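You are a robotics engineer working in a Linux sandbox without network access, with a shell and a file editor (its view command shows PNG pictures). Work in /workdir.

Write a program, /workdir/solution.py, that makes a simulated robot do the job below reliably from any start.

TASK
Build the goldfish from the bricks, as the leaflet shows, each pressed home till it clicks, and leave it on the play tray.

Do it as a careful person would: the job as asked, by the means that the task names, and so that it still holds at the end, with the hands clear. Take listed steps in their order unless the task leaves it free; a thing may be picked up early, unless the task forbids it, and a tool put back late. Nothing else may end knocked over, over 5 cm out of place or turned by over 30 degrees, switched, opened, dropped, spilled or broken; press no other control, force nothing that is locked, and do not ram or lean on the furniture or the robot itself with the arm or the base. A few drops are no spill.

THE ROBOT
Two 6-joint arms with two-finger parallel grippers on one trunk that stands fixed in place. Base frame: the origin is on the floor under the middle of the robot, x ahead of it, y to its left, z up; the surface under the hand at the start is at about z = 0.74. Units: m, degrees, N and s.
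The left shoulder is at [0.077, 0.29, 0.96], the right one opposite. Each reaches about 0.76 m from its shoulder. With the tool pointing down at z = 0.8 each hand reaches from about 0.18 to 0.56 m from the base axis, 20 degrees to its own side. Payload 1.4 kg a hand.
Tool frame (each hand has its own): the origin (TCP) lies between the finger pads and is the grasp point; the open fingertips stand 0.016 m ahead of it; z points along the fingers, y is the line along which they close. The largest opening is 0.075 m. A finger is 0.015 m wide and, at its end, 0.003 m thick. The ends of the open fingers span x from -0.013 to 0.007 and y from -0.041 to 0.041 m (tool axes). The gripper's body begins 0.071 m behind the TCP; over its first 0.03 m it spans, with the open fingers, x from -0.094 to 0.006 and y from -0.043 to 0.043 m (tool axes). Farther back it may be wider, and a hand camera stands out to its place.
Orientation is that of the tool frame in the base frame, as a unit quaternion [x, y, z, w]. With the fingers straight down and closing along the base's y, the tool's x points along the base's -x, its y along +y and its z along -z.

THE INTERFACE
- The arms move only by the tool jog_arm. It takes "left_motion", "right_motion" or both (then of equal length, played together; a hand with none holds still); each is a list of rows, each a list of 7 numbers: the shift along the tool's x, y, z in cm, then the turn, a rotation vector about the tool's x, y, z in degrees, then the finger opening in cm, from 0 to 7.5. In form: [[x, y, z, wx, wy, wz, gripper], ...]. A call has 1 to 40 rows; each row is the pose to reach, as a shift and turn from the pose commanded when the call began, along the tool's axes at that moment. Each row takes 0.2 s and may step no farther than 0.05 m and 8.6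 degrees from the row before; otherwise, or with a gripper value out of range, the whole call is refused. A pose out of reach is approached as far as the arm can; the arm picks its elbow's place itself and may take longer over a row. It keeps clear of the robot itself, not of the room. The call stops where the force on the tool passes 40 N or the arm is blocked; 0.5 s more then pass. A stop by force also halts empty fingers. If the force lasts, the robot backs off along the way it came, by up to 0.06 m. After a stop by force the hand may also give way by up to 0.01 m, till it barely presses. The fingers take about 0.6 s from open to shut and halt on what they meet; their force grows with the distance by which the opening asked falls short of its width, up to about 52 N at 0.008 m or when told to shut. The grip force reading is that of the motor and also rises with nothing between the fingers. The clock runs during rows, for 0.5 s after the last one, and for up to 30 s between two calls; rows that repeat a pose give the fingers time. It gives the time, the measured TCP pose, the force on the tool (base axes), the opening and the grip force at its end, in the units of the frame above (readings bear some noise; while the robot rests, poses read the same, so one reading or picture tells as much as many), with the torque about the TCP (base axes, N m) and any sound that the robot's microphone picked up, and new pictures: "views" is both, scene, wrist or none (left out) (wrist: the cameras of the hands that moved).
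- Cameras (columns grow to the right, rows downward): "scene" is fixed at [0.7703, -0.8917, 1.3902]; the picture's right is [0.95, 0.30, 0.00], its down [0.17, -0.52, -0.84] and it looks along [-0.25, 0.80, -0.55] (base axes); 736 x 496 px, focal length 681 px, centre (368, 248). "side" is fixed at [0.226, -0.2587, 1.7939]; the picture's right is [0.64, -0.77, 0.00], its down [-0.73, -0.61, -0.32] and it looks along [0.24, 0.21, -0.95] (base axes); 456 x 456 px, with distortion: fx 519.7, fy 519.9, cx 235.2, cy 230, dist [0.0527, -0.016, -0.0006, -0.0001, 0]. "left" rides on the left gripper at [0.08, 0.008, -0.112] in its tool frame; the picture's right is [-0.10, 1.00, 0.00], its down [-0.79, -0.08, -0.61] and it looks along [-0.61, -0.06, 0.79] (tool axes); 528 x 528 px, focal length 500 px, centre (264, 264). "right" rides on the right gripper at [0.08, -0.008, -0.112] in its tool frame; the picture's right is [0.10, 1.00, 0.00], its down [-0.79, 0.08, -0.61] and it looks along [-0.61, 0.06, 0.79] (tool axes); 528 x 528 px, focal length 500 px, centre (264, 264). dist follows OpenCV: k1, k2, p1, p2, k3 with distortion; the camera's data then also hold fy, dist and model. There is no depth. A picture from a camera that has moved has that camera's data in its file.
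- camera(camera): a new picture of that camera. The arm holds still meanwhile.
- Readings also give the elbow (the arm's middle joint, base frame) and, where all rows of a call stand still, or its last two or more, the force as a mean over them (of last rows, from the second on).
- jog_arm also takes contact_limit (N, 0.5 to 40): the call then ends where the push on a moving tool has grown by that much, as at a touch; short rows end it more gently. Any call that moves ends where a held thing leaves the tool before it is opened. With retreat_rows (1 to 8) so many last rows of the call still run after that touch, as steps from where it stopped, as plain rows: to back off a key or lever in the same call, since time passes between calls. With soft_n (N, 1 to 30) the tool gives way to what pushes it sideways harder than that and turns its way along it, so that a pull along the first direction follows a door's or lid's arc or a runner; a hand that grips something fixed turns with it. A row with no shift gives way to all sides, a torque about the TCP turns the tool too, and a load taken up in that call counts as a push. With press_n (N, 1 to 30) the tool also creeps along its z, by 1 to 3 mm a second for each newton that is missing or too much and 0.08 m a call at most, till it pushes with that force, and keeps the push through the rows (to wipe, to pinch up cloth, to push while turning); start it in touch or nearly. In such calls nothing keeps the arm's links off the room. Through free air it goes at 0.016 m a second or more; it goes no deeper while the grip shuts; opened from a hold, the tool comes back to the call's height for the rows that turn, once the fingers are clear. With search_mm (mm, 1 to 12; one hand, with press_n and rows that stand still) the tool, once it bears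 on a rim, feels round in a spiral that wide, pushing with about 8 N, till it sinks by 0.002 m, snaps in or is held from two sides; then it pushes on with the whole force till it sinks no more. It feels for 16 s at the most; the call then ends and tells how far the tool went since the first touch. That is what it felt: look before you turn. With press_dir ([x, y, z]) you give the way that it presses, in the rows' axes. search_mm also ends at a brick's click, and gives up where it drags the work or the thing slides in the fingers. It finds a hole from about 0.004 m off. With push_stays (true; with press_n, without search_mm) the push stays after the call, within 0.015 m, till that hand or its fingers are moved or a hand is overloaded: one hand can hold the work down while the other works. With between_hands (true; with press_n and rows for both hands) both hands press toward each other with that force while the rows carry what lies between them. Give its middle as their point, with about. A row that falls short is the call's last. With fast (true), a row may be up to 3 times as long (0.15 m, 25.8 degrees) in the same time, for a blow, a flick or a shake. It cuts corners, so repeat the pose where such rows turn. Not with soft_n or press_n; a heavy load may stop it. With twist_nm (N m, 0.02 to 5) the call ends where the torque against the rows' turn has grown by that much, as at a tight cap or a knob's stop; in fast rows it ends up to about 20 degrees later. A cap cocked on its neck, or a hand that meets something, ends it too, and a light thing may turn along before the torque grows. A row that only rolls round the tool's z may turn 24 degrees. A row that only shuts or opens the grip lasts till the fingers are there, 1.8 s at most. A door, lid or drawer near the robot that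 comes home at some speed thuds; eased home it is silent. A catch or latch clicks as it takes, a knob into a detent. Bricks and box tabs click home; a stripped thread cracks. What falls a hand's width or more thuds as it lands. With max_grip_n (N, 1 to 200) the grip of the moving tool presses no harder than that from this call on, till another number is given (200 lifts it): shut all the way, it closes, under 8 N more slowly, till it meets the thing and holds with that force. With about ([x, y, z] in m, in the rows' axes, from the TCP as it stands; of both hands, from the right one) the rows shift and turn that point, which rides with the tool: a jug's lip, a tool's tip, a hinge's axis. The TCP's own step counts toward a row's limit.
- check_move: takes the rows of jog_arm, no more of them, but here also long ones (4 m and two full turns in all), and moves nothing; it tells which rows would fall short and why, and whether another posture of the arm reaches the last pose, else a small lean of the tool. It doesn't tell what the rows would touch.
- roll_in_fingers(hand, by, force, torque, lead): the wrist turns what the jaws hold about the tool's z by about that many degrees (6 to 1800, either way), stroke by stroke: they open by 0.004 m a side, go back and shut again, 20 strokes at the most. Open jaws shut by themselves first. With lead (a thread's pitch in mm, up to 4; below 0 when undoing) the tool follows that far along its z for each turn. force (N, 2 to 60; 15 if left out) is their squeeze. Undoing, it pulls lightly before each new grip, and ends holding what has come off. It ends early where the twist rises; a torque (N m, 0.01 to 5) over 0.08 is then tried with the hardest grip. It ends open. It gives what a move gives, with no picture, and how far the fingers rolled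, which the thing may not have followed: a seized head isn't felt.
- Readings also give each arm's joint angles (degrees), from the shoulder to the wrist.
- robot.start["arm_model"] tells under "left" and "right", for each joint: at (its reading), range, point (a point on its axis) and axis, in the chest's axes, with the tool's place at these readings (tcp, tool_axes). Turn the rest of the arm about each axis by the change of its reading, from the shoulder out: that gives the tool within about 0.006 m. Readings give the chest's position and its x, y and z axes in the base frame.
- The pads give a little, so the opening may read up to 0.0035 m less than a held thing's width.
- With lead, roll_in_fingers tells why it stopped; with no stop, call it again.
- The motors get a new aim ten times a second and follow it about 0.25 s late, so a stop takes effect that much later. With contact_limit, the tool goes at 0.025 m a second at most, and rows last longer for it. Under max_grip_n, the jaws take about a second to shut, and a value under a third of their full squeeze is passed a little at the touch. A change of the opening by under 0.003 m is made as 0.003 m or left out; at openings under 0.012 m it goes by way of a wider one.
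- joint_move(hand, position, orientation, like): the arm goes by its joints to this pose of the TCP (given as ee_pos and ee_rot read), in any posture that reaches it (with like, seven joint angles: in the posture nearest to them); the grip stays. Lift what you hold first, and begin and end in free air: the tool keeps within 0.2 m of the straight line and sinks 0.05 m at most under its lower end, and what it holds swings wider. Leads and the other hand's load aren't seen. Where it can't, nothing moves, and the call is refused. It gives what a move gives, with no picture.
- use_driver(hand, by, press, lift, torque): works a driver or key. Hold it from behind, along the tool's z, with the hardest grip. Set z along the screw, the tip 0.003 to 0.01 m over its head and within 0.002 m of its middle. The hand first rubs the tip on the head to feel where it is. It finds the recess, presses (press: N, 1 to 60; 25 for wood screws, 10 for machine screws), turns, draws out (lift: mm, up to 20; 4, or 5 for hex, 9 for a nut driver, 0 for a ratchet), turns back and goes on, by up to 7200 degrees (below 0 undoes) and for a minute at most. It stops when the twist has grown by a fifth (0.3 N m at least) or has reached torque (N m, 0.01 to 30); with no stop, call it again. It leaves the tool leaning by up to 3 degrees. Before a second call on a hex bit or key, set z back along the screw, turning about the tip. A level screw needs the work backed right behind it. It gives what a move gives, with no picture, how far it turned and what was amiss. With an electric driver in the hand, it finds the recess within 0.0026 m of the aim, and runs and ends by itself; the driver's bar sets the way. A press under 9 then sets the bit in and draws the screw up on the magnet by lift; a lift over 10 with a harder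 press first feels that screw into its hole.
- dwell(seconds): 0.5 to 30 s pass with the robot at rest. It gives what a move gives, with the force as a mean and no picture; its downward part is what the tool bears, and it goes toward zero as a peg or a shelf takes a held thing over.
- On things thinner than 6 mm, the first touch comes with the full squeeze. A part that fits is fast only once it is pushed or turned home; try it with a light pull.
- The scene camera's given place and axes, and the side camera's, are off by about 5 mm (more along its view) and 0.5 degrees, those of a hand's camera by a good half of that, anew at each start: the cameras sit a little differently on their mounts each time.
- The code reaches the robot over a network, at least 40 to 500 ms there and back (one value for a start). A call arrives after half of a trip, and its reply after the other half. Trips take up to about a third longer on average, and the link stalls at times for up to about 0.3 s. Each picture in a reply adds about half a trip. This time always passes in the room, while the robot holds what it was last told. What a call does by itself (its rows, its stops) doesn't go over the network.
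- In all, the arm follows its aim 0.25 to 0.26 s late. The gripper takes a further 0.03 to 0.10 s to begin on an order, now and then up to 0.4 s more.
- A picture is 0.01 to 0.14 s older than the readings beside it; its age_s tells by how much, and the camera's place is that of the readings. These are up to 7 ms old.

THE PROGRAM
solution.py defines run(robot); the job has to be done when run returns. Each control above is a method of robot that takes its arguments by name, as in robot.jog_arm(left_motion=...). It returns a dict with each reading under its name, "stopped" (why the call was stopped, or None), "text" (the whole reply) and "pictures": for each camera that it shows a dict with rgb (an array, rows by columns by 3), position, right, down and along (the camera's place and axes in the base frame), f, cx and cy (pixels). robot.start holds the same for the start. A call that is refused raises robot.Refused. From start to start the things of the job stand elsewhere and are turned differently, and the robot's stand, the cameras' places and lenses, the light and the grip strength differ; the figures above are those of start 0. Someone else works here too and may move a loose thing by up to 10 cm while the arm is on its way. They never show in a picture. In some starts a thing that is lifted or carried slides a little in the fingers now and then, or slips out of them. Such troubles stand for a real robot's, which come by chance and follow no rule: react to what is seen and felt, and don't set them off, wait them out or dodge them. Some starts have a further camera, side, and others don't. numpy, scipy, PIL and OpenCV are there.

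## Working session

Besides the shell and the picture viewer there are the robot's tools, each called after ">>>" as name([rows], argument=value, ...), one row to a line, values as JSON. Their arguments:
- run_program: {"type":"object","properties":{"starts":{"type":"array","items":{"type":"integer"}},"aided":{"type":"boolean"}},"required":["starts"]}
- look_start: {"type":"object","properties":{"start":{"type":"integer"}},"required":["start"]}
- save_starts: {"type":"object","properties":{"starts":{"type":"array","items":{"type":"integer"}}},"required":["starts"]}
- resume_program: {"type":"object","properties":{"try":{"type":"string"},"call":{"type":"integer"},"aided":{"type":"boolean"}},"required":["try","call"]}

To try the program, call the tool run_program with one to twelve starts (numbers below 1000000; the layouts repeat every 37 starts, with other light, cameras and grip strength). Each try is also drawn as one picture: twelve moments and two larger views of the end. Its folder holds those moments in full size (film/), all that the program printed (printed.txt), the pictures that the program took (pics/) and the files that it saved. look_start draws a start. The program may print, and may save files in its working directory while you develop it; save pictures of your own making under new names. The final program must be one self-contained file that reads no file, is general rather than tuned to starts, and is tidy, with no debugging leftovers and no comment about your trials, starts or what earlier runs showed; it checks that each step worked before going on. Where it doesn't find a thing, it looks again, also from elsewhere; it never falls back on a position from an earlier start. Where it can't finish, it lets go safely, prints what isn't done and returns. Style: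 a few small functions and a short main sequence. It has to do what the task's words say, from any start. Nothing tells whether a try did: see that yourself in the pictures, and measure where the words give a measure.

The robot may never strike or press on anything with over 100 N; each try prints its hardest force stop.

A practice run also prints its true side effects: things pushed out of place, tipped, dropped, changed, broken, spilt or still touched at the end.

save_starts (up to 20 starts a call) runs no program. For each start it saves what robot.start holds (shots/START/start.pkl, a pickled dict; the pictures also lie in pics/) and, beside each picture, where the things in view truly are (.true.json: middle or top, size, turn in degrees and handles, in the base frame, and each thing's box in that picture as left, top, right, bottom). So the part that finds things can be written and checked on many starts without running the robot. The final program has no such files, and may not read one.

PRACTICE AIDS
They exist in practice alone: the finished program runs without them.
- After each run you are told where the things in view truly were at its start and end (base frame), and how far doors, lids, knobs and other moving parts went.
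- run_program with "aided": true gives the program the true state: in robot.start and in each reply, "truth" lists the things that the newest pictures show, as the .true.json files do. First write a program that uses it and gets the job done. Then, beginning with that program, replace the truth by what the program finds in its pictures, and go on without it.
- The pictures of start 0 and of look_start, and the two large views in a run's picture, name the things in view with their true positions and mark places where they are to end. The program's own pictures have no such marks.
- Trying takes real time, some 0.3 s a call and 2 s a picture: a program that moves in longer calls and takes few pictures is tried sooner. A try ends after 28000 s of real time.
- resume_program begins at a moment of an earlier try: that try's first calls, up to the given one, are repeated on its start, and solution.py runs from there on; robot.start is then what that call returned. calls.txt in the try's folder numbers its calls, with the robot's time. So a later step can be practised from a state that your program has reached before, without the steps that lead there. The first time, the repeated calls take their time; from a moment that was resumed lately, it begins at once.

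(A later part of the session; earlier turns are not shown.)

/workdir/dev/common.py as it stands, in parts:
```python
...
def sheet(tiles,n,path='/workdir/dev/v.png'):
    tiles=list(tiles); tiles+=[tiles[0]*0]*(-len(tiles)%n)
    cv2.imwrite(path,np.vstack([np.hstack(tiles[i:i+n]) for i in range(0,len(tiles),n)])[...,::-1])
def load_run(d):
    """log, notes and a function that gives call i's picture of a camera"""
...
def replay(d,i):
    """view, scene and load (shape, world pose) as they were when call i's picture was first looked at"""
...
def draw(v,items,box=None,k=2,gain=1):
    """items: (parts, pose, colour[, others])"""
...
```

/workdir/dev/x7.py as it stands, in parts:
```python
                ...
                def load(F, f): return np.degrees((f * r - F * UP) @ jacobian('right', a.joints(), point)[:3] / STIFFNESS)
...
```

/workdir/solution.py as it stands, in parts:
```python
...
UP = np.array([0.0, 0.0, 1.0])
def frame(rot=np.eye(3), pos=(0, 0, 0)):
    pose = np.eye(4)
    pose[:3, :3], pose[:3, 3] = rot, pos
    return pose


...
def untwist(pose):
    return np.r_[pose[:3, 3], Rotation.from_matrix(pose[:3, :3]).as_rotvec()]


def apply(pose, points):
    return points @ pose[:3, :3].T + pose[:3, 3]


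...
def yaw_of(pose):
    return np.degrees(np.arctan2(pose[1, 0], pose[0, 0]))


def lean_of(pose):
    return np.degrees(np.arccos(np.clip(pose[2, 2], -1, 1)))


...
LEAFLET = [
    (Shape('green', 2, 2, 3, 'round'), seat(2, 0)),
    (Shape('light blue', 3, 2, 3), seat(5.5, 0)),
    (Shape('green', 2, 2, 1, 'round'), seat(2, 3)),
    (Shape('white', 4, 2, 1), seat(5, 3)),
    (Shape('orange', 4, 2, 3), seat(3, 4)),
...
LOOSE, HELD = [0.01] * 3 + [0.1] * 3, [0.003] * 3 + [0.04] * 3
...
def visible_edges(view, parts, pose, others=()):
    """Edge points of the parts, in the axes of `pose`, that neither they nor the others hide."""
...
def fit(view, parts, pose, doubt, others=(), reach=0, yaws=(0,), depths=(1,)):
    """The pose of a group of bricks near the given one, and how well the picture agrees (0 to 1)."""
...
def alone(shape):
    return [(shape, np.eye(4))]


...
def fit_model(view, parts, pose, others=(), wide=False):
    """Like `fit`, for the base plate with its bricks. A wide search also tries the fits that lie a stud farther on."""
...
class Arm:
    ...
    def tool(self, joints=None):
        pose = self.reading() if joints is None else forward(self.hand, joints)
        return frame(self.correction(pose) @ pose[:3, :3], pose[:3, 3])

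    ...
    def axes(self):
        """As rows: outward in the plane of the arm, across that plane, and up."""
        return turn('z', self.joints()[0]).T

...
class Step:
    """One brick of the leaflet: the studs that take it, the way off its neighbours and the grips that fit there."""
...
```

View /workdir/start0/pics/000_scene.png

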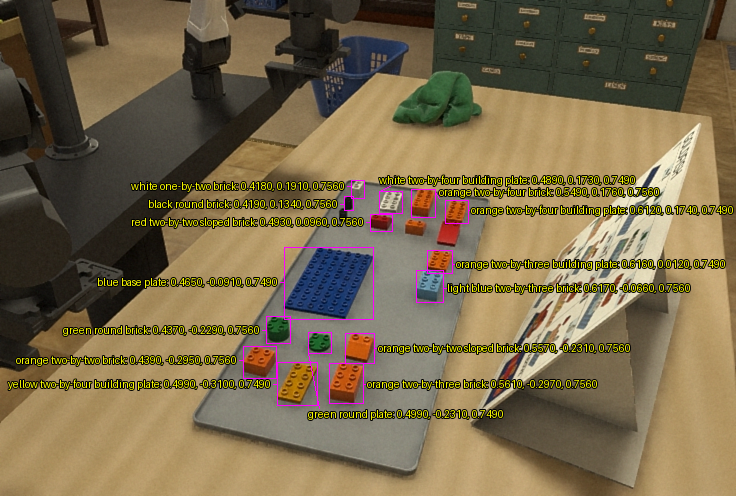

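```bash
cd /workdir && cat runs/015_start0/printed.txt | cut -c1-170
```

```text
0 mount [  77.84    6.35 -108.3   -28.51  -31.64   91.75] 0.85
2 mount [  77.88    6.3  -108.38  -28.53  -31.62   91.76] 0.85
2 mount [  81.17   -7.02 -111.71  -30.54  -27.89   80.97] 0.89
4 mount [  81.12   -7.1  -111.79  -30.53  -27.86   80.92] 0.87
5 tray [524. -72. 744. -90.   0.] 0.58
5 find_model [452.4 -84.6 754.5  92.3   2.5] 0.44
6 find_model [ 468.5 -103.3  750.3   95.8    3.2] 0.64
6 level left [ 1.33  2.89 -3.55] [ 461.4 -100.6  745.3   92.3    0. ]
8 find_model [461.4 -76.6 744.8  97.    3.9] 0.62
8 level right [-3.53  1.56 -4.62] [464.4 -87.6 742.6  92.3   0. ]
9 noted right 5 of 17 [('white 1x2 brick', 0.57), ('green 2x2 round brick', 0.53)]
10 noted right 6 of 17 [('white 1x2 brick', 0.57), ('green 2x2 round brick', 0.53)]
11 noted right 8 of 17 [('white 1x2 brick', 0.57), ('green 2x2 round brick', 0.53)]
12 noted right 14 of 17 [('white 1x2 brick', 0.57), ('green 2x2 round brick', 0.53)]
14 noted left 16 of 17 [('white 1x2 brick', 0.57), ('green 2x2 round brick', 0.53)]
15 noted left 16 of 17 [('white 1x2 brick', 0.57), ('green 2x2 round brick', 0.53)]
16 noted left 16 of 17 [('white 1x2 brick', 0.57), ('green 2x2 round brick', 0.53)]
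18 noted right 16 of 17 [('white 1x2 brick', 0.57), ('green 2x2 round brick', 0.53)]
19 noted right 16 of 17 [('white 1x2 brick', 0.57), ('green 2x2 round brick', 0.53)]
20 noted right 16 of 17 [('white 1x2 brick', 0.57), ('green 2x2 round brick', 0.53)]
21 noted right 16 of 17 [('green 2x2 round brick', 0.53)]
22 noted right 16 of 17 []
23 noted right 16 of 17 []
24 noted right 17 of 17 []
24 plate [464.4 -87.6 744.   92.3   0. ]
24 STEP 1 green 2x2 round brick
24  take green 2x2 round brick right yaw -120 tilt 9 tip [0.   0.   7.94] at [ 436.3 -223.7  743.7 -177.6    0.2]
25   see green 2x2 round brick [-5.88  1.79  0.21  0.65  0.81  0.51] 0.59
26   see green 2x2 round brick [ 1.88 -0.33 -0.5   0.15 -0.02  0.08] 0.59
26   straddled [ 1.44 -2.34 -0.35 -0.97 -0.4   0.41]
28   held [-0.96 -0.79  0.07  1.31  1.48 -0.85] 0.58 0.0309
29     __init_ [-2.25  0.29 16.54 16.14 -0.48  2.07] d 0.6 m 0.58 0.67 F 0.0
29   attempt aim 0.0 away [0. 0. 0.] side -1 q [19. 43. 88. 39. -1. 41.]
30     come_ne [-4.8   0.45  8.39  8.37 -0.26  0.39] d 0.6 m 0.57 0.67 F 0.1
31     line_up [-4.62 -0.47  8.42  8.34 -0.35  0.43] d 0.6 m 0.56 0.67 F 0.0
32     line_up [-4.65  0.58  8.37  8.35 -0.08  0.27] d 0.6 m 0.57 0.67 F -0.9
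33     line_up [-4.59 -0.27  8.33  8.31  0.01  0.16] d 0.6 m 0.57 0.67 F 0.0
34     line_up [-4.59  1.    8.31  8.28  0.11  0.31] d 0.6 m 0.55 0.66 F -0.6
35     line_up [-4.61  0.78  8.3   8.3  -0.03  0.2 ] d 0.6 m 0.56 0.67 F -0.7
36     line_up [-4.61 -0.17  8.35  8.35  0.09  0.08] d 0.6 m 0.58 0.67 F 0.6
37     draw_in [-0.01  0.37  3.43  3.39  0.12  0.31] d 0.6 m 0.57 0.66 F 4.6
38     ['heard: click']
38     press_h [0.03 0.24 0.16 0.11 0.   0.37] d 0.6 m 0.57 0.66 F 17.1
41 DONE 1 merit 0.65 clock 120.1 real 159
41 STEP 2 light blue 2x3 brick
41  take light blue 2x3 brick right yaw -90 tilt 36 tip [ 0.    0.   10.53] at [625.8 -61.9 746.6  91.3   1.5]
42   see light blue 2x3 brick [-5.51  5.83  3.24  0.22  3.63  0.07] 0.55
43   see light blue 2x3 brick [ 0.27  0.03 -0.31 -0.1  -0.05 -0.2 ] 0.54
44   see light blue 2x3 brick [ 2.72  1.02  0.09  0.01 -0.03  0.23] 0.57
44   straddled [-0.77 -1.65 -0.65 -2.94  1.27  2.5 ]
46   held [-0.84  0.86 -0.85 -0.86  3.69  0.42] 0.6 0.0473
46  put_down [ 562.9 -177.2  744.    92.7    0. ]
50   see light blue 2x3 brick [-1.78 -1.91  0.11 -1.22  4.06 -0.1 ] 0.55
50  take light blue 2x3 brick right yaw 0 tilt 2 tip [0.   0.   7.21] at [ 565.1 -178.6  744.   -87.5    0. ]
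51   see light blue 2x3 brick [-4.34 -4.05  3.01  0.61 -0.88 -0.97] 0.67
52   see light blue 2x3 brick [-3.97 -1.85 -0.12  0.03 -0.01  0.4 ] 0.63
53   see light blue 2x3 brick [ 0.36 -0.09  0.59 -0.26 -0.   -0.24] 0.63
54   see light blue 2x3 brick [ 2.61  0.79 -0.41  0.35  0.04 -0.08] 0.63
54   straddled [ 1.92  0.49 -1.77  0.57  1.06 -0.12]
56   held [ 2.2  -0.01 -1.45  0.18 -0.89  0.15] 0.62 0.0307
57     __init_ [-7.08 -2.45 21.53 21.22  0.24  1.24] d 0.6 m 0.61 0.63 F 0.8
57   attempt aim 0.0 away [0. 0. 0.] side -1 q [ 32.  52.  72.  54.   4. -65.]
58     come_ne [-2.38  0.44 10.33 10.3  -0.23  0.44] d 0.6 m 0.61 0.63 F 0.8
59     line_up [-3.18  0.34 10.18 10.12 -0.21  0.52] d 0.6 m 0.61 0.63 F -0.5
60     line_up [-2.94 -0.32  9.98  9.91 -0.18  0.43] d 0.6 m 0.61 0.64 F -0.2
61     line_up [-4.5   1.29  7.34  7.3  -0.23  0.72] d 0.6 m 0.61 0.63 F -0.4
62     line_up [-4.97 -0.18  6.98  6.87 -0.2   0.65] d 0.6 m 0.62 0.63 F 0.2
63     draw_in [-2.55 -0.1   4.24  4.1  -0.19  0.67] d 0.6 m 0.61 0.64 F 4.1
63     draw_in [-2.52 -0.05  4.14  4.   -0.19  0.67] d 0.71 m 0.61 0.64 F 4.1
64     draw_in [-1.68 -0.04  4.21  4.03 -0.2   0.74] d 0.71 m 0.61 0.62 F 3.1
64     draw_in [-1.67 -0.03  4.18  4.   -0.2   0.74] d 0.75 m 0.61 0.62 F 3.1
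65     draw_in [ 0.23  0.08  3.79  3.66 -0.14  0.41] d 0.75 m 0.61 0.63 F 2.2
66     draw_in [-0.11  0.24  3.04  2.93  0.03  0.44] d 0.75 m 0.61 0.62 F 3.3
67     ['heard: click']
67     press_h [-0.05  0.17 -0.19 -0.23  0.07  0.12] d 0.75 m 0.59 0.63 F 20.1
70 DONE 2 merit 0.63 clock 187.7 real 281
70 STEP 3 green 2x2 round plate
70  take green 2x2 round plate right yaw 0 tilt 9 tip [0.   0.   2.14] at [ 505.6 -239.4  741.7   93.6    0.9]
71   see green 2x2 round plate [13.34  0.31  2.18 -1.25  0.02 -0.68] 0.58
72   see green 2x2 round plate [ 2.7   1.48 -0.24 -0.43  0.01 -0.08] 0.55
72   straddled [ 1.24 -0.72 -0.94 -2.09 -1.14  0.24]
74   held [ 1.42 -0.15 -1.25 -1.91  1.01 -0.05] 0.57 0.0304
75     __init_ [-4.51  0.12 12.34 12.14  0.5   2.07] d 0.6 m 0.56 0.6 F -0.4
75   attempt aim 0.0 away [0. 0. 0.] side -1 q [ 22.  45.  81.  51.  14. -74.]
76     come_ne [-4.04  0.57  5.64  5.65 -0.14  0.83] d 0.6 m 0.56 0.61 F 0.8
77     line_up [-4.1   0.19  5.62  5.62 -0.2   0.82] d 0.6 m 0.56 0.61 F -0.5
78     draw_in [-0.24 -0.05  3.46  3.38  0.16  0.48] d 0.6 m 0.55 0.61 F 2.1
79     ['heard: click']
79     press_h [ 0.1   0.82 -0.76 -0.83  0.13  0.52] d 0.6 m 0.55 0.61 F 19.0
82 DONE 3 merit 0.59 clock 210.1 real 326
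82 STEP 4 white 2x4 plate
82  take white 2x4 plate left yaw -180 tilt 23 tip [ 8.   -0.    3.54] at [487.  171.6 744.6  94.2   0.8]
84   see white 2x4 plate [-0.73  1.17  2.04  0.96  0.23 -0.16] 0.62
85   see white 2x4 plate [ 2.1  -1.57 -0.55  0.12  0.22  0.45] 0.59
86   see white 2x4 plate [ 0.3  -0.07  0.14 -0.35 -0.13  0.1 ] 0.58
86   straddled [ 1.04 -0.72 -0.1  -0.96 -0.51  0.42]
88   held [-2.59 -0.1   0.58  0.12 -0.5   0.22] 0.57 0.0307
89     __init_ [-6.57 20.55 22.76 22.48  0.44  2.7 ] d 0.6 m 0.59 0.67 F 0.1
89   attempt aim 0.0 away [-0.66  0.75 -0.  ] side -1 q [-40.  57.  59.  43. -16.  42.]
90     come_ne [-3.5   2.09 13.35 13.17  0.09  0.64] d 0.6 m 0.61 0.67 F 1.0
91     line_up [-3.92 -0.2  12.71 12.42 -0.05  0.73] d 0.6 m 0.6 0.67 F 0.0
92     draw_in [-1.13 -0.2   4.4   4.3  -0.1   0.38] d 0.6 m 0.6 0.68 F 2.9
92     draw_in [-0.83 -0.56  4.11  4.01 -0.09  0.4 ] d 1.17 m 0.6 0.68 F 2.9
93     draw_in [-0.82 -0.56  4.09  3.99 -0.09  0.37] d 1.17 m 0.61 0.68 F 2.7
94     draw_in [-0.48 -0.49  4.07  3.95 -0.08  0.39] d 1.17 m 0.61 0.68 F 4.1
95     draw_in [ 0.17 -0.04  3.4   3.29 -0.18  0.48] d 1.17 m 0.6 0.68 F 2.9
96     ['heard: click']
96     press_h [ 0.22 -0.22  0.01 -0.11 -0.24  0.51] d 1.17 m 0.6 0.68 F 20.6
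99 DONE 4 merit 0.64 clock 253.2 real 418
99 STEP 5 orange 2x4 brick
99  take orange 2x4 brick left yaw -180 tilt 9 tip [0.   0.   7.94] at [552.8 171.8 744.3  92.5   0.4]
100   see orange 2x4 brick [ 4.81  4.12  2.63  0.25 -0.6   0.48] 0.6
101   see orange 2x4 brick [-0.88 -0.24 -2.13  0.07  0.28 -0.02] 0.6
102   see orange 2x4 brick [-2.71  0.94  0.2   0.06 -0.02 -0.15] 0.6
102   straddled [ 2.12  0.37  0.63  0.   -0.53 -0.14]
104   held [-1.34  0.06  1.24  0.23 -0.76 -0.01] 0.59 0.0307
104  put_down [461.7  19.7 744.  121.5   0. ]
108   see orange 2x4 brick [ 0.3  -0.44  1.58 -0.11  0.16 -0.23] 0.59
108  take orange 2x4 brick right yaw 0 tilt 2 tip [0.   0.   7.21] at [462.   21.4 744.  -58.7   0. ]
110   see orange 2x4 brick [-12.84   5.44   3.73  -0.26  -0.6    0.18] 0.64
111   see orange 2x4 brick [-1.55  0.13  0.38  0.62  0.27 -0.02] 0.64
112   see orange 2x4 brick [ 1.34  0.05 -0.27 -0.12 -0.26 -0.07] 0.64
112   straddled [-0.24  0.71 -1.85 -0.11  0.49 -0.11]
114   held [-0.28 -0.14 -0.53  0.11 -0.31 -0.09] 0.6 0.0307
115     __init_ [-17.4  -11.    21.7   21.34  -0.28   3.48] d 0.6 m 0.59 0.62 F -0.2
115   attempt aim 0.0 away [0. 0. 0.] side -1 q [ 26.  45.  78.  57.   6. -70.]
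116     come_ne [-2.13 -0.37 11.54 11.32 -0.21  0.56] d 0.6 m 0.59 0.62 F 0.9
117     line_up [-2.6  -0.56 11.16 11.03 -0.17  0.4 ] d 0.6 m 0.58 0.62 F -0.1
118     line_up [-2.98 -0.36  9.73  9.62 -0.25  0.36] d 0.6 m 0.6 0.61 F -0.5
119     line_up [-3.06 -0.14  9.29  9.14 -0.22  0.45] d 0.6 m 0.59 0.61 F -0.9
120     draw_in [-0.26 -0.12  3.55  3.31  0.02  0.55] d 0.6 m 0.6 0.61 F 4.6
121     ['heard: click']
121     press_h [-0.27 -0.12  0.03 -0.1   0.17  0.34] d 0.6 m 0.59 0.61 F 25.3
124 DONE 5 merit 0.59 clock 317.3 real 524
124 STEP 6 orange 2x3 brick
124  take orange 2x3 brick right yaw 0 tilt 9 tip [-8.    0.    7.94] at [ 571.6 -301.   744.9   94.7    1.3]
125   see orange 2x3 brick [ 5.73  2.62 -1.01 -0.52  0.25 -0.35] 0.59
126   see orange 2x3 brick [ 3.26  1.36 -0.44 -0.25 -0.51  0.03] 0.56
127   see orange 2x3 brick [-0.38  0.21  0.44  0.21  0.08 -0.03] 0.57
127   straddled [-0.85  0.45  1.65 -1.53 -0.55  0.12]
129   held [-0.68 -0.43  1.76 -1.64  0.41 -0.43] 0.55 0.0309
130     __init_ [-4.59 -0.83 29.7  29.44  0.66  2.02] d 0.6 m 0.52 0.63 F -0.4
130   attempt aim 0.0 away [0.47 0.88 0.01] side 1 q [ 30.  49.  68.  59.  13. -67.]
131     come_ne [ 5.41  2.32 12.34 12.08 -0.66  0.6 ] d 0.6 m 0.53 0.64 F 0.7
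132     line_up [ 0.39 -0.74 13.46 13.23 -0.77  1.37] d 0.6 m 0.5 0.64 F -0.8
133     line_up [ 0.55  0.21 14.88 14.66 -0.64  1.22] d 0.6 m 0.51 0.63 F 0.1
134     draw_in [ 2.21  1.56  3.65  3.52 -0.41  0.44] d 0.6 m 0.49 0.64 F 5.6
134     draw_in [ 2.1   1.28  4.02  3.9  -0.41  0.36] d -0.05 m 0.5 0.64 F 5.6
136     finish  [-0.98  1.   32.34 32.07 -0.44  1.49] d -0.05 m 0.52 0.63 F -1.8
136   attempt aim 0.0 away [0.48 0.88 0.01] side 1 q [ 30.  50.  66.  60.  12. -65.]
137     come_ne [ 3.51  1.71 14.22 14.08  0.11  0.22] d -0.05 m 0.54 0.64 F 0.3
138     line_up [ 3.38  1.2  13.72 13.57 -0.01  0.25] d -0.05 m 0.5 0.64 F 0.5
139     line_up [ 2.45 -0.14 14.02 13.82 -0.01  0.8 ] d -0.05 m 0.51 0.63 F -0.4
140     draw_in [ 1.72 -0.29  5.3   5.11 -0.03  0.91] d -0.05 m 0.49 0.64 F 4.7
140     draw_in [ 2.16  0.64  4.19  3.99 -0.02  0.91] d 1.46 m 0.49 0.64 F 4.7
142     finish  [ 1.11  1.69 29.75 29.45  0.08  1.37] d 1.46 m 0.52 0.63 F -1.6
142   attempt aim 0.4 away [0.48 0.88 0.01] side 1 q [ 30.  50.  66.  59.  12. -66.]
143     come_ne [ 4.28  3.16 11.87 11.69  0.07  0.41] d 1.46 m 0.53 0.64 F -0.1
144     line_up [ 3.42 -0.54 11.87 11.59 -0.13  0.9 ] d 1.46 m 0.5 0.64 F -0.4
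145     line_up [ 3.55  0.81 11.25 11.08 -0.03  0.41] d 1.46 m 0.51 0.64 F -0.6
146     line_up [ 3.06 -1.44 11.95 11.6  -0.19  1.29] d 1.46 m 0.51 0.64 F -0.6
147     line_up [ 2.71  0.63 10.56 10.41 -0.04  0.55] d 1.46 m 0.51 0.64 F -0.4
148     line_up [ 1.72 -0.03 10.57 10.39 -0.05  0.84] d 1.46 m 0.51 0.62 F -0.2
149     draw_in [-0.28 -1.63  3.6   3.35 -0.15  1.3 ] d 1.46 m 0.47 0.63 F 5.1
151 TROUBLE in see_model the base plate isn't where it was
Traceback (most recent call last):
  File "solution.py", line 1418, in run
    try: _run(robot)
         ~~~~^^^^^^^
  File "solution.py", line 1347, in run
    add_brick(job, step)
    ~~~~~~~~~^^^^^^^^^^^
  File "solution.py", line 1378, in g
    try: r = f(*a, **k)
             ~^^^^^^^^^
  File "solution.py", line 1335, in add_brick
    Seating(scene, arm, step).finish()
    ~~~~~~~~~~~~~~~~~~~~~~~~~~~~~~~~^^
  File "solution.py", line 1310, in finish
    self.look()
    ~~~~~~~~~^^
  File "solution.py", line 1378, in g
    try: r = f(*a, **k)
             ~^^^^^^^^^
  File "solution.py", line 1237, in look
    seat = see_model(self.scene, view, [(self.step.shape, brick)], wide) @ self.step.place
           ~~~~~~~~~^^^^^^^^^^^^^^^^^^^^^^^^^^^^^^^^^^^^^^^^^^^^^^^^^^^^
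  File "solution.py", line 1378, in g
    try: r = f(*a, **k)
             ~^^^^^^^^^
  File "solution.py", line 1120, in see_model
    raise Trouble("the base plate isn't where it was")
<run_path>.Trouble: the base plate isn't where it was
real time 637 in calls 599 calls 152 pictures 123 clock 371.4
```

```bash
cd /workdir && sed -n '20,200p' runs/015_start13/printed.txt | cut -c1-170; ls runs/015_start13 runs/015_start13/film; du -sh runs
```

```text
20 noted right 16 of 17 [('white 1x2 brick', 0.61)]
21 noted right 16 of 17 []
22 noted right 16 of 17 []
23 noted right 16 of 17 []
25 noted left 16 of 17 []
26 noted left 17 of 17 []
26 plate [480.7 -21.8 744.   95.    0. ]
26 STEP 1 green 2x2 round brick
26  take green 2x2 round brick right yaw 30 tilt 9 tip [0.   0.   7.94] at [ 459.7 -160.2  743.5    5.     0.5]
28   see green 2x2 round brick [ 2.37 -2.96  0.02 -1.07 -0.36  0.47] 0.55
29   see green 2x2 round brick [-0.81 -1.17  0.03  0.21  0.12 -0.25] 0.57
29   straddled [-0.81 -0.14 -0.69 -1.56 -0.33  0.08]
31   held [-0.22 -0.42 -1.34 -1.34 -0.34 -0.06] 0.54 0.0308
32     __init_ [-0.53 -5.17 19.45 19.21 -0.37  1.42] d 0.6 m 0.55 0.57 F 0.0
32   attempt aim 0.0 away [0. 0. 0.] side -1 q [ 30.  55.  65.  60.  11. -98.]
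33     come_ne [-7.27  0.35  5.14  4.99  0.12  1.59] d 0.6 m 0.56 0.59 F 4.3
34     line_up [-6.94  0.59  5.29  5.16  0.28  1.33] d 0.6 m 0.56 0.59 F -0.4
35     line_up [-7.42  0.05  5.27  5.12  0.24  1.53] d 0.6 m 0.56 0.59 F 0.2
36     draw_in [-0.08 -0.52  3.77  3.51  0.11  1.34] d 0.6 m 0.55 0.57 F 2.9
37     ['heard: click']
37     press_h [-0.16 -0.27  0.29  0.21  0.19  0.46] d 0.6 m 0.53 0.58 F 18.6
40 DONE 1 merit 0.59 clock 137.8 real 176
40 STEP 2 light blue 2x3 brick
40  take light blue 2x3 brick right yaw 90 tilt 42 tip [ 0.    0.   11.01] at [632.8   0.3 745.6 -87.4   0.9]
41   see light blue 2x3 brick [-6.48  1.46  6.57  0.44 -1.59  0.48] 0.53
42   see light blue 2x3 brick [-2.1  -1.22  0.59 -0.66  0.22  0.24] 0.47
43   see light blue 2x3 brick [ 0.08  0.26  0.41  0.18 -0.02  0.07] 0.47
44   see light blue 2x3 brick [ 3.01  1.26 -0.34  0.38 -0.1  -0.35] 0.46
44   straddled [ 0.41  3.08 -0.43 -2.12  0.89  1.39]
46   held [ 0.51  1.73  1.54  0.48 -2.08 -1.12] 0.53 0.0473
46  put_down [ 467.8 -157.8  744.  -145.2    0. ]
50   see light blue 2x3 brick [ 1.27  1.79  0.82 -0.01 -1.01 -0.72] 0.51
50  take light blue 2x3 brick right yaw 0 tilt 9 tip [0.   0.   7.94] at [ 466.2 -160.9  744.    34.4    0. ]
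51   see light blue 2x3 brick [ 5.7  -4.63  1.21 -0.68 -0.46  0.98] 0.55
52   see light blue 2x3 brick [-0.56  0.51 -0.33 -0.38  0.1  -0.3 ] 0.49
53   see light blue 2x3 brick [ 0.85  2.19 -0.31  0.03  0.05  0.41] 0.52
53   straddled [ 1.71 -0.61  0.08 -0.99  0.34  0.38]
55   held [ 1.66  0.04  0.39 -0.54  0.16  0.5 ] 0.52 0.0308
56     __init_ [-2.64 -0.13 21.33 21.33 -0.43  0.29] d 0.6 m 0.5 0.61 F 0.5
56   attempt aim 0.0 away [0. 0. 0.] side -1 q [ 35.  60.  55.  58.  11. -62.]
57     come_ne [-5.05 -0.21  6.2   6.09 -0.14  0.71] d 0.6 m 0.5 0.61 F 1.0
58     line_up [-6.33  0.32  5.12  5.04 -0.06  0.72] d 0.6 m 0.5 0.61 F -1.2
59     line_up [-6.11  0.67  5.55  5.5  -0.12  0.61] d 0.6 m 0.51 0.61 F -0.1
60     line_up [-5.11  0.66  7.07  7.04 -0.02  0.42] d 0.6 m 0.52 0.62 F 1.0
61     line_up [-4.69  1.43  6.76  6.64 -0.07  0.71] d 0.6 m 0.52 0.61 F -1.0
62     line_up [-4.36  0.01  8.82  8.79 -0.01  0.37] d 0.6 m 0.51 0.62 F 0.1
63     draw_in [-0.11 -0.03  3.29  3.12  0.05  0.6 ] d 0.6 m 0.5 0.62 F 3.5
64     ['heard: click']
64     press_h [-0.15 -0.21  0.23  0.19  0.23  0.14] d 0.6 m 0.49 0.61 F 21.5
67 DONE 2 merit 0.59 clock 208.9 real 299
67 STEP 3 green 2x2 round plate
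67  take green 2x2 round plate right yaw 0 tilt 9 tip [0.   0.   2.14] at [ 524.7 -159.4  747.2    6.     0.4]
68   see green 2x2 round plate [-0.26 -7.5  -3.53 -0.52  0.09 -0.46] 0.57
69   see green 2x2 round plate [-1.94  1.3   0.32  0.09  0.39  0.13] 0.53
70   see green 2x2 round plate [-0.09  1.94 -0.06 -0.35 -0.19  0.26] 0.52
70   straddled [ 0.8  -2.06 -0.66 -0.46 -0.11  0.47]
72   held [ 0.65  0.11  0.28  0.33 -0.24  0.66] 0.53 0.0305
73     __init_ [-2.79  1.85 16.24 16.11  0.28  0.99] d 0.6 m 0.53 0.57 F -0.5
73   attempt aim 0.0 away [0. 0. 0.] side -1 q [ 30.  52.  69.  53.  10. -67.]
74     come_ne [-4.16  0.63  6.62  6.61 -0.1   0.45] d 0.6 m 0.52 0.57 F 1.2
75     line_up [-3.9   0.27  7.46  7.42 -0.25  0.57] d 0.6 m 0.52 0.57 F 0.2
76     line_up [-4.1  -0.04  8.75  8.72 -0.25  0.71] d 0.6 m 0.5 0.57 F 0.0
77     draw_in [-0.34 -0.11  3.37  3.25  0.1   0.6 ] d 0.6 m 0.5 0.56 F 4.1
78     ['heard: click']
78     press_h [ 0.29  1.32 -1.3  -1.35  0.11  0.26] d 0.6 m 0.48 0.57 F 16.8
81 DONE 3 merit 0.55 clock 245.9 real 373
81 STEP 4 white 2x4 plate
81  take white 2x4 plate left yaw -180 tilt 16 tip [ 8.   -0.    2.85] at [492.4 235.8 744.2  97.3   0.4]
83   see white 2x4 plate [-2.18  1.43  0.13  0.44  0.43 -0.11] 0.66
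84   see white 2x4 plate [ 0.23 -0.13 -0.15  0.12  0.06 -0.07] 0.59
84   straddled [-0.52 -1.08 -0.27 -0.29 -0.06  0.02]
86   held [ 0.24 -0.04 -0.53  0.31 -0.21  0.23] 0.61 0.0305
87     __init_ [-3.8  13.6  27.55 27.23  0.08  1.64] d 0.6 m 0.59 0.72 F -0.2
87   attempt aim 0.0 away [-0.66  0.75 -0.  ] side -1 q [-36.  59.  53.  55. -11.  48.]
88     come_ne [-3.68  1.09 11.08 11.01 -0.1   0.36] d 0.6 m 0.59 0.71 F 1.3
89     line_up [-2.97 -0.53 11.08 10.93 -0.19  0.6 ] d 0.6 m 0.6 0.71 F -0.7
90     line_up [-3.47 -0.02 11.87 11.79 -0.14  0.53] d 0.6 m 0.6 0.71 F -0.9
91     draw_in [-1.78  0.13  4.23  4.12 -0.2   0.48] d 0.6 m 0.6 0.71 F 8.1
91     draw_in [-1.7   0.02  4.11  4.   -0.2   0.49] d 0.79 m 0.6 0.71 F 8.1
92     draw_in [-0.54 -0.02  3.67  3.53 -0.16  0.64] d 0.79 m 0.61 0.71 F 3.4
93     press_h [-0.47 -0.01  3.67  3.57 -0.08  0.43] d 0.79 m 0.61 0.71 F 23.8
94     press_h [-0.45  0.02  3.74  3.66 -0.09  0.24] d 0.79 m 0.6 0.71 F 31.9
95     press_h [-0.34 -0.05  3.62  3.47 -0.12  0.73] d 0.79 m 0.62 0.71 F 38.4
97 TROUBLE in see_model the base plate isn't where it was
Traceback (most recent call last):
  File "solution.py", line 1418, in run
    try: _run(robot)
         ~~~~^^^^^^^
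  File "solution.py", line 1347, in run
    add_brick(job, step)
    ~~~~~~~~~^^^^^^^^^^^
  File "solution.py", line 1378, in g
    try: r = f(*a, **k)
             ~^^^^^^^^^
  File "solution.py", line 1335, in add_brick
    Seating(scene, arm, step).finish()
    ~~~~~~~~~~~~~~~~~~~~~~~~~~~~~~~~^^
  File "solution.py", line 1310, in finish
    self.look()
    ~~~~~~~~~^^
  File "solution.py", line 1378, in g
    try: r = f(*a, **k)
             ~^^^^^^^^^
  File "solution.py", line 1237, in look
    seat = see_model(self.scene, view, [(self.step.shape, brick)], wide) @ self.step.place
           ~~~~~~~~~^^^^^^^^^^^^^^^^^^^^^^^^^^^^^^^^^^^^^^^^^^^^^^^^^^^^
  File "solution.py", line 1378, in g
    try: r = f(*a, **k)
             ~^^^^^^^^^
  File "solution.py", line 1120, in see_model
    raise Trouble("the base plate isn't where it was")
<run_path>.Trouble: the base plate isn't where it was
real time 467 in calls 440 calls 98 pictures 79 clock 291.3
runs/015_start13:
calls.txt
film
film.png
log.pkl
pics
printed.txt
solution.py

runs/015_start13/film:
00_0s.png
01_17s.png
02_39s.png
03_59s.png
04_84s.png
05_106s.png
06_128s.png
07_153s.png
08_186s.png
09_220s.png
10_259s.png
11_292s.png
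469M	runs
```

```bash
cd /workdir && cat > dev/e17.py <<'E'
from common import *
import solution as S
R=load_run('015_start13')
t=[]
for i in (90,92,95,97):
    v,sc,a=replay(R,i)
    t.append(draw(v,[(sc.built,sc.base,(255,255,0))],(0,0,528,400),1))
sheet(t,2)
E
cd dev && python e17.py
```

```text
(no output)
```

View /workdir/dev/v.png

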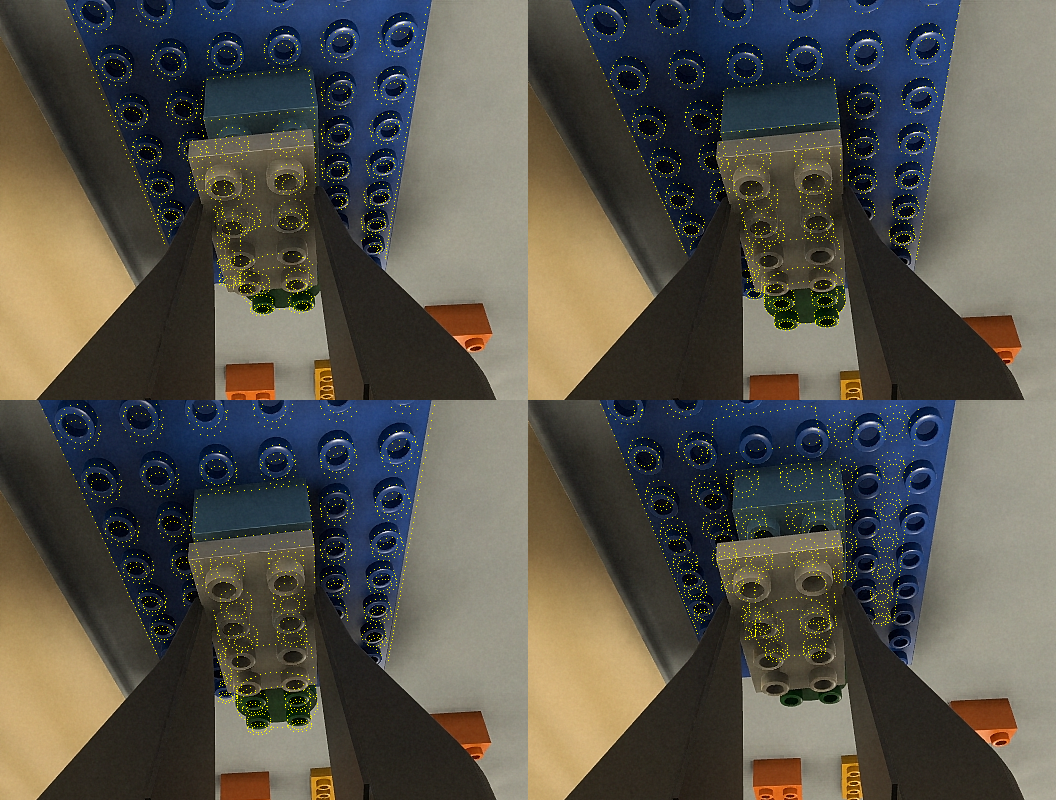

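```bash
cd /workdir && cat > dev/e18.py <<'E'
from common import *
import solution as S
from solution import *
def seq(run,calls):
    R=load_run(run); pose=None
    for i in calls:
        try: v,sc,a=replay(R,i)
        except IndexError: continue
        step=Step(len(sc.built)-1); sh=step.shape
        if pose is None: pose=a.load.pose
        b=a.tool()@pose
        base,m=fit_model(v,sc.built,sc.base,[(sh,b)],True)
        model=[(s,base@p) for s,p in sc.built[1:]]
        free,mf=fit(v,alone(sh),b,HELD,model,reach=12)
        ray=frame(v.pose[:3,:3],apply(b,sh.height*UP))
        st,ms=fit(v,[(sh,inv(ray)@b)],ray,[.003,.003,.00005,.001,.001,.04],model)
        stiff=st@inv(ray)@b
        pose=inv(a.tool())@stiff
        seat=base@step.place; c=step.studs.mean(0)
        def meas(b): return np.r_[a.axes()@(apply(b,c)-apply(seat,c))*1e3,yaw_of(inv(seat)@b),lean_of(inv(seat)@b)]
        print(i,'free',meas(free),round(mf,2),'stiff',meas(stiff),round(ms,2),'shift',untwist(inv(ray)@st)[:2]*1e3,'base',base[:3,3]*1e3,round(lean_of(base),1),round(m,2))
seq('015_start0',range(130,150))
seq('015_start13',range(73,79))
seq('015_start13',range(87,98))
E
cd dev && timeout 300 python e18.py
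```

```text
130 free [-4.74 -1.2  30.14  0.66  2.02] 0.52 stiff [-4.37 -0.66 29.61  0.34  1.53] 0.51 shift [ 0.09 -0.03] base [469.33 -81.83 744.75] 1.7 0.63
131 free [ 4.68  0.9  13.69 -0.71  0.6 ] 0.53 stiff [ 5.48  2.47 12.31 -0.51  0.75] 0.52 shift [-0.1   0.01] base [468.98 -81.07 744.25] 1.9 0.64
132 free [ 0.19 -1.12 13.94 -0.74  1.37] 0.52 stiff [ 0.92  0.59 12.42 -0.72  0.54] 0.51 shift [0.02 0.  ] base [469.29 -82.57 744.72] 1.7 0.63
133 free [ 0.47  0.19 15.05 -0.54  1.09] 0.52 stiff [ 1.23  1.84 13.59 -0.61  0.44] 0.51 shift [-0. -0.] base [469.97 -83.26 744.67] 1.8 0.63
134 free [ 1.68  0.6   4.64 -0.47  0.79] 0.52 stiff [ 2.22  1.75  3.62 -0.56  0.3 ] 0.51 shift [-0.03  0.01] base [468.97 -83.46 743.34] 1.7 0.64
136 free [-0.96  1.04 32.29 -0.44  1.49] 0.52 stiff [-0.45  1.97 31.4  -0.44  1.02] 0.51 shift [ 0.04 -0.01] base [469.71 -83.14 745.53] 1.6 0.63
137 free [ 3.66  2.05 13.93  0.1   0.07] 0.54 stiff [ 4.51  3.65 12.51  0.09  0.75] 0.52 shift [-0.05 -0.  ] base [469.67 -82.22 744.47] 1.9 0.64
138 free [ 3.    0.52 14.33  0.01  0.57] 0.54 stiff [ 3.88  2.08 12.89  0.06  0.41] 0.51 shift [-0.01 -0.  ] base [469.93 -83.13 744.73] 1.9 0.64
139 free [ 2.51  0.01 13.88 -0.01  0.75] 0.53 stiff [ 3.39  1.61 12.42  0.02  0.31] 0.5 shift [0.02 0.01] base [470.13 -83.56 744.89] 1.9 0.63
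140 free [ 1.8  -0.11  5.13 -0.01  0.84] 0.51 stiff [2.72 1.48 3.67 0.01 0.17] 0.5 shift [-0.05 -0.  ] base [469.   -83.37 743.31] 1.7 0.64
142 free [ 0.73  0.86 30.77  0.08  1.36] 0.52 stiff [ 1.26  1.72 29.93 -0.05  0.8 ] 0.51 shift [ 0.07 -0.01] base [470.22 -82.49 745.43] 1.9 0.62
143 free [ 3.41  1.73 13.7  -0.01  0.04] 0.54 stiff [ 4.24  3.14 12.42 -0.1   0.75] 0.52 shift [-0.04 -0.01] base [469.54 -82.5  744.6 ] 2.0 0.64
144 free [ 2.93 -1.13 13.05 -0.12  0.94] 0.53 stiff [ 3.78  0.32 11.69 -0.15  0.7 ] 0.51 shift [0.   0.02] base [470.09 -83.27 744.96] 1.9 0.64
145 free [ 3.02  0.04 12.56 -0.09  0.55] 0.53 stiff [ 3.85  1.41 11.28 -0.14  0.57] 0.52 shift [-0.01 -0.01] base [470.18 -83.3  745.  ] 2.0 0.64
146 free [ 2.78 -1.64 12.78 -0.18  1.14] 0.53 stiff [ 3.69 -0.01 11.24 -0.15  0.74] 0.5 shift [-0.  0.] base [469.8  -83.07 744.84] 1.9 0.64
147 free [ 2.28  0.11 11.66 -0.07  0.56] 0.53 stiff [ 3.12  1.53 10.33 -0.12  0.43] 0.51 shift [ 0.01 -0.01] base [470.08 -83.72 744.87] 1.9 0.64
148 free [ 1.31 -0.49 11.62 -0.06  0.83] 0.53 stiff [ 2.14  0.88 10.32 -0.11  0.33] 0.51 shift [-0.02  0.  ] base [469.98 -83.28 744.95] 1.9 0.62
149 free [-0.21 -0.4   3.24 -0.11  0.62] 0.49 stiff [ 0.3   0.47  2.43 -0.2   0.23] 0.48 shift [-0.    0.01] base [468.61 -82.76 743.62] 1.7 0.63
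73 free [-2.94  1.49 16.7   0.28  0.99] 0.53 stiff [-2.52  2.34 15.81  0.08  0.62] 0.52 shift [ 0.05 -0.06] base [480.88 -18.09 746.27] 1.1 0.57
74 free [-4.29  0.31  7.02 -0.12  0.38] 0.52 stiff [-3.9   1.31  6.01 -0.11  0.54] 0.51 shift [0.01 0.02] base [481.78 -20.32 745.63] 1.0 0.57
75 free [-4.02 -0.03  7.85 -0.26  0.5 ] 0.52 stiff [-3.63  0.95  6.88 -0.23  0.52] 0.51 shift [-0.01 -0.  ] base [481.01 -19.43 745.69] 1.0 0.57
76 free [-4.21 -0.31  9.11 -0.22  0.59] 0.5 stiff [-3.8   0.71  8.1  -0.18  0.37] 0.49 shift [-0.02  0.01] base [481.08 -18.63 745.91] 1.2 0.57
77 free [-0.43 -0.29  3.64  0.11  0.57] 0.51 stiff [-0.19  0.25  3.1  -0.    0.42] 0.5 shift [ 0. -0.] base [479.78 -19.46 744.58] 1.0 0.56
78 free [ 0.13  0.94 -0.82  0.09  0.27] 0.5 stiff [-0.04  0.38 -0.11 -0.1   0.36] 0.48 shift [0.02 0.1 ] base [477.83 -20.22 741.4 ] 0.6 0.57
87 free [-4.08 13.96 27.95  0.08  1.64] 0.59 stiff [-3.83 13.61 27.58  0.07  1.5 ] 0.59 shift [0.01 0.02] base [476.44 -33.63 745.42] 0.1 0.72
88 free [-3.96  1.44 11.47 -0.1   0.37] 0.59 stiff [-3.76  1.15 11.17 -0.11  0.42] 0.59 shift [-0.01  0.01] base [475.97 -34.11 745.48] 0.2 0.71
89 free [-3.24 -0.17 11.47 -0.19  0.6 ] 0.6 stiff [-3.06 -0.46 11.18 -0.21  0.79] 0.6 shift [-0.    0.01] base [476.31 -33.74 746.11] 0.2 0.71
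90 free [-3.74  0.34 12.25 -0.14  0.52] 0.6 stiff [-3.58  0.09 12.   -0.16  0.67] 0.59 shift [ 0.   -0.01] base [477.31 -32.76 745.99] 0.3 0.71
91 free [-2.05  0.48  4.62 -0.2   0.49] 0.6 stiff [-1.79  0.07  4.22 -0.15  0.62] 0.6 shift [-0.01 -0.  ] base [477.21 -32.05 745.22] 0.1 0.71
92 free [-0.9   0.44  4.18 -0.15  0.63] 0.61 stiff [-0.74  0.2   3.95 -0.13  0.69] 0.61 shift [-0.01  0.01] base [477.36 -32.12 745.1 ] 0.1 0.71
93 free [-0.82  0.46  4.19 -0.08  0.43] 0.61 stiff [-0.65  0.2   3.94 -0.07  0.5 ] 0.6 shift [0.01 0.01] base [473.86 -29.8  738.98] 1.0 0.71
94 free [-0.79  0.48  4.27 -0.09  0.24] 0.6 stiff [-0.6   0.19  3.96 -0.04  0.34] 0.59 shift [-0.01 -0.  ] base [470.63 -27.27 731.56] 1.9 0.71
95 free [-0.69  0.41  4.14 -0.12  0.73] 0.62 stiff [-0.41  0.13  3.81  0.09  0.42] 0.6 shift [0.07 0.19] base [470.01 -25.82 730.34] 2.3 0.71
97 free [-24.04  18.67  32.09   1.39   2.36] 0.62 stiff [-23.76  18.37  31.77   1.57   1.97] 0.61 shift [0.   0.01] base [482.18 -59.91 731.44] 1.0 0.21
```

```bash
cd /workdir && cat > dev/e19.py <<'E'
from common import *
import solution as S
from solution import *
for run,calls in (('015_start0',(9,10,11,12,14,24)),('015_start13',(10,11,12,14,25,26))):
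    R=load_run(run); t=[]
    st=[n for n in R[1] if n[0]==calls[-1]][0][2]
    have=[LEAFLET[k][0].name for k,p,s in st['loose']]; want=[s.name for s,_ in LEAFLET]
    for h in have: want.remove(h)
    print(run,want,[(LEAFLET[k][0].name,round(s,2)) for k,p,s in st['loose']])
    if run.endswith('t0'):
        for i in calls:
            v,sc,a=replay(R,i)
            t.append(draw(v,[(alone(b.shape),b.pose,(255,255,0)) for b in sc.loose if b.score<.6 and len(visible_edges(v,alone(b.shape),b.pose))],(0,0,528,400),1))
        sheet(t,3)
E
cd dev && timeout 300 python e19.py
```

```text
015_start0 ['white 1x2 brick'] [('orange 2x2 sloped brick', np.float64(1.02)), ('red 2x3 sloped brick', np.float64(0.99)), ('black 1x1 round brick', np.float64(0.94)), ('orange 2x4 plate', np.float64(0.94)), ('orange 2x3 plate', np.float64(0.93)), ('orange 2x2 sloped brick', np.float64(0.93)), ('orange 2x4 brick', np.float64(0.93)), ('red 2x2 sloped brick', np.float64(0.93)), ('green 2x2 round plate', np.float64(0.91)), ('orange 2x3 brick', np.float64(0.91)), ('black 1x1 round brick', np.float64(0.9)), ('green 2x2 round brick', np.float64(0.88)), ('yellow 2x4 plate', np.float64(0.88)), ('orange 2x2 brick', np.float64(0.86)), ('light blue 2x3 brick', np.float64(0.82)), ('white 2x4 plate', np.float64(0.69))]
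015_start13 ['white 1x2 brick'] [('red 2x3 sloped brick', np.float64(1.05)), ('black 1x1 round brick', np.float64(1.05)), ('red 2x2 sloped brick', np.float64(1.04)), ('orange 2x4 brick', np.float64(1.02)), ('orange 2x2 sloped brick', np.float64(1.0)), ('orange 2x4 plate', np.float64(1.0)), ('black 1x1 round brick', np.float64(0.99)), ('orange 2x3 plate', np.float64(0.98)), ('orange 2x2 sloped brick', np.float64(0.98)), ('white 2x4 plate', np.float64(0.96)), ('light blue 2x3 brick', np.float64(0.94)), ('green 2x2 round plate', np.float64(0.87)), ('orange 2x3 brick', np.float64(0.86)), ('green 2x2 round brick', np.float64(0.81)), ('yellow 2x4 plate', np.float64(0.79)), ('orange 2x2 brick', np.float64(0.77))]
```

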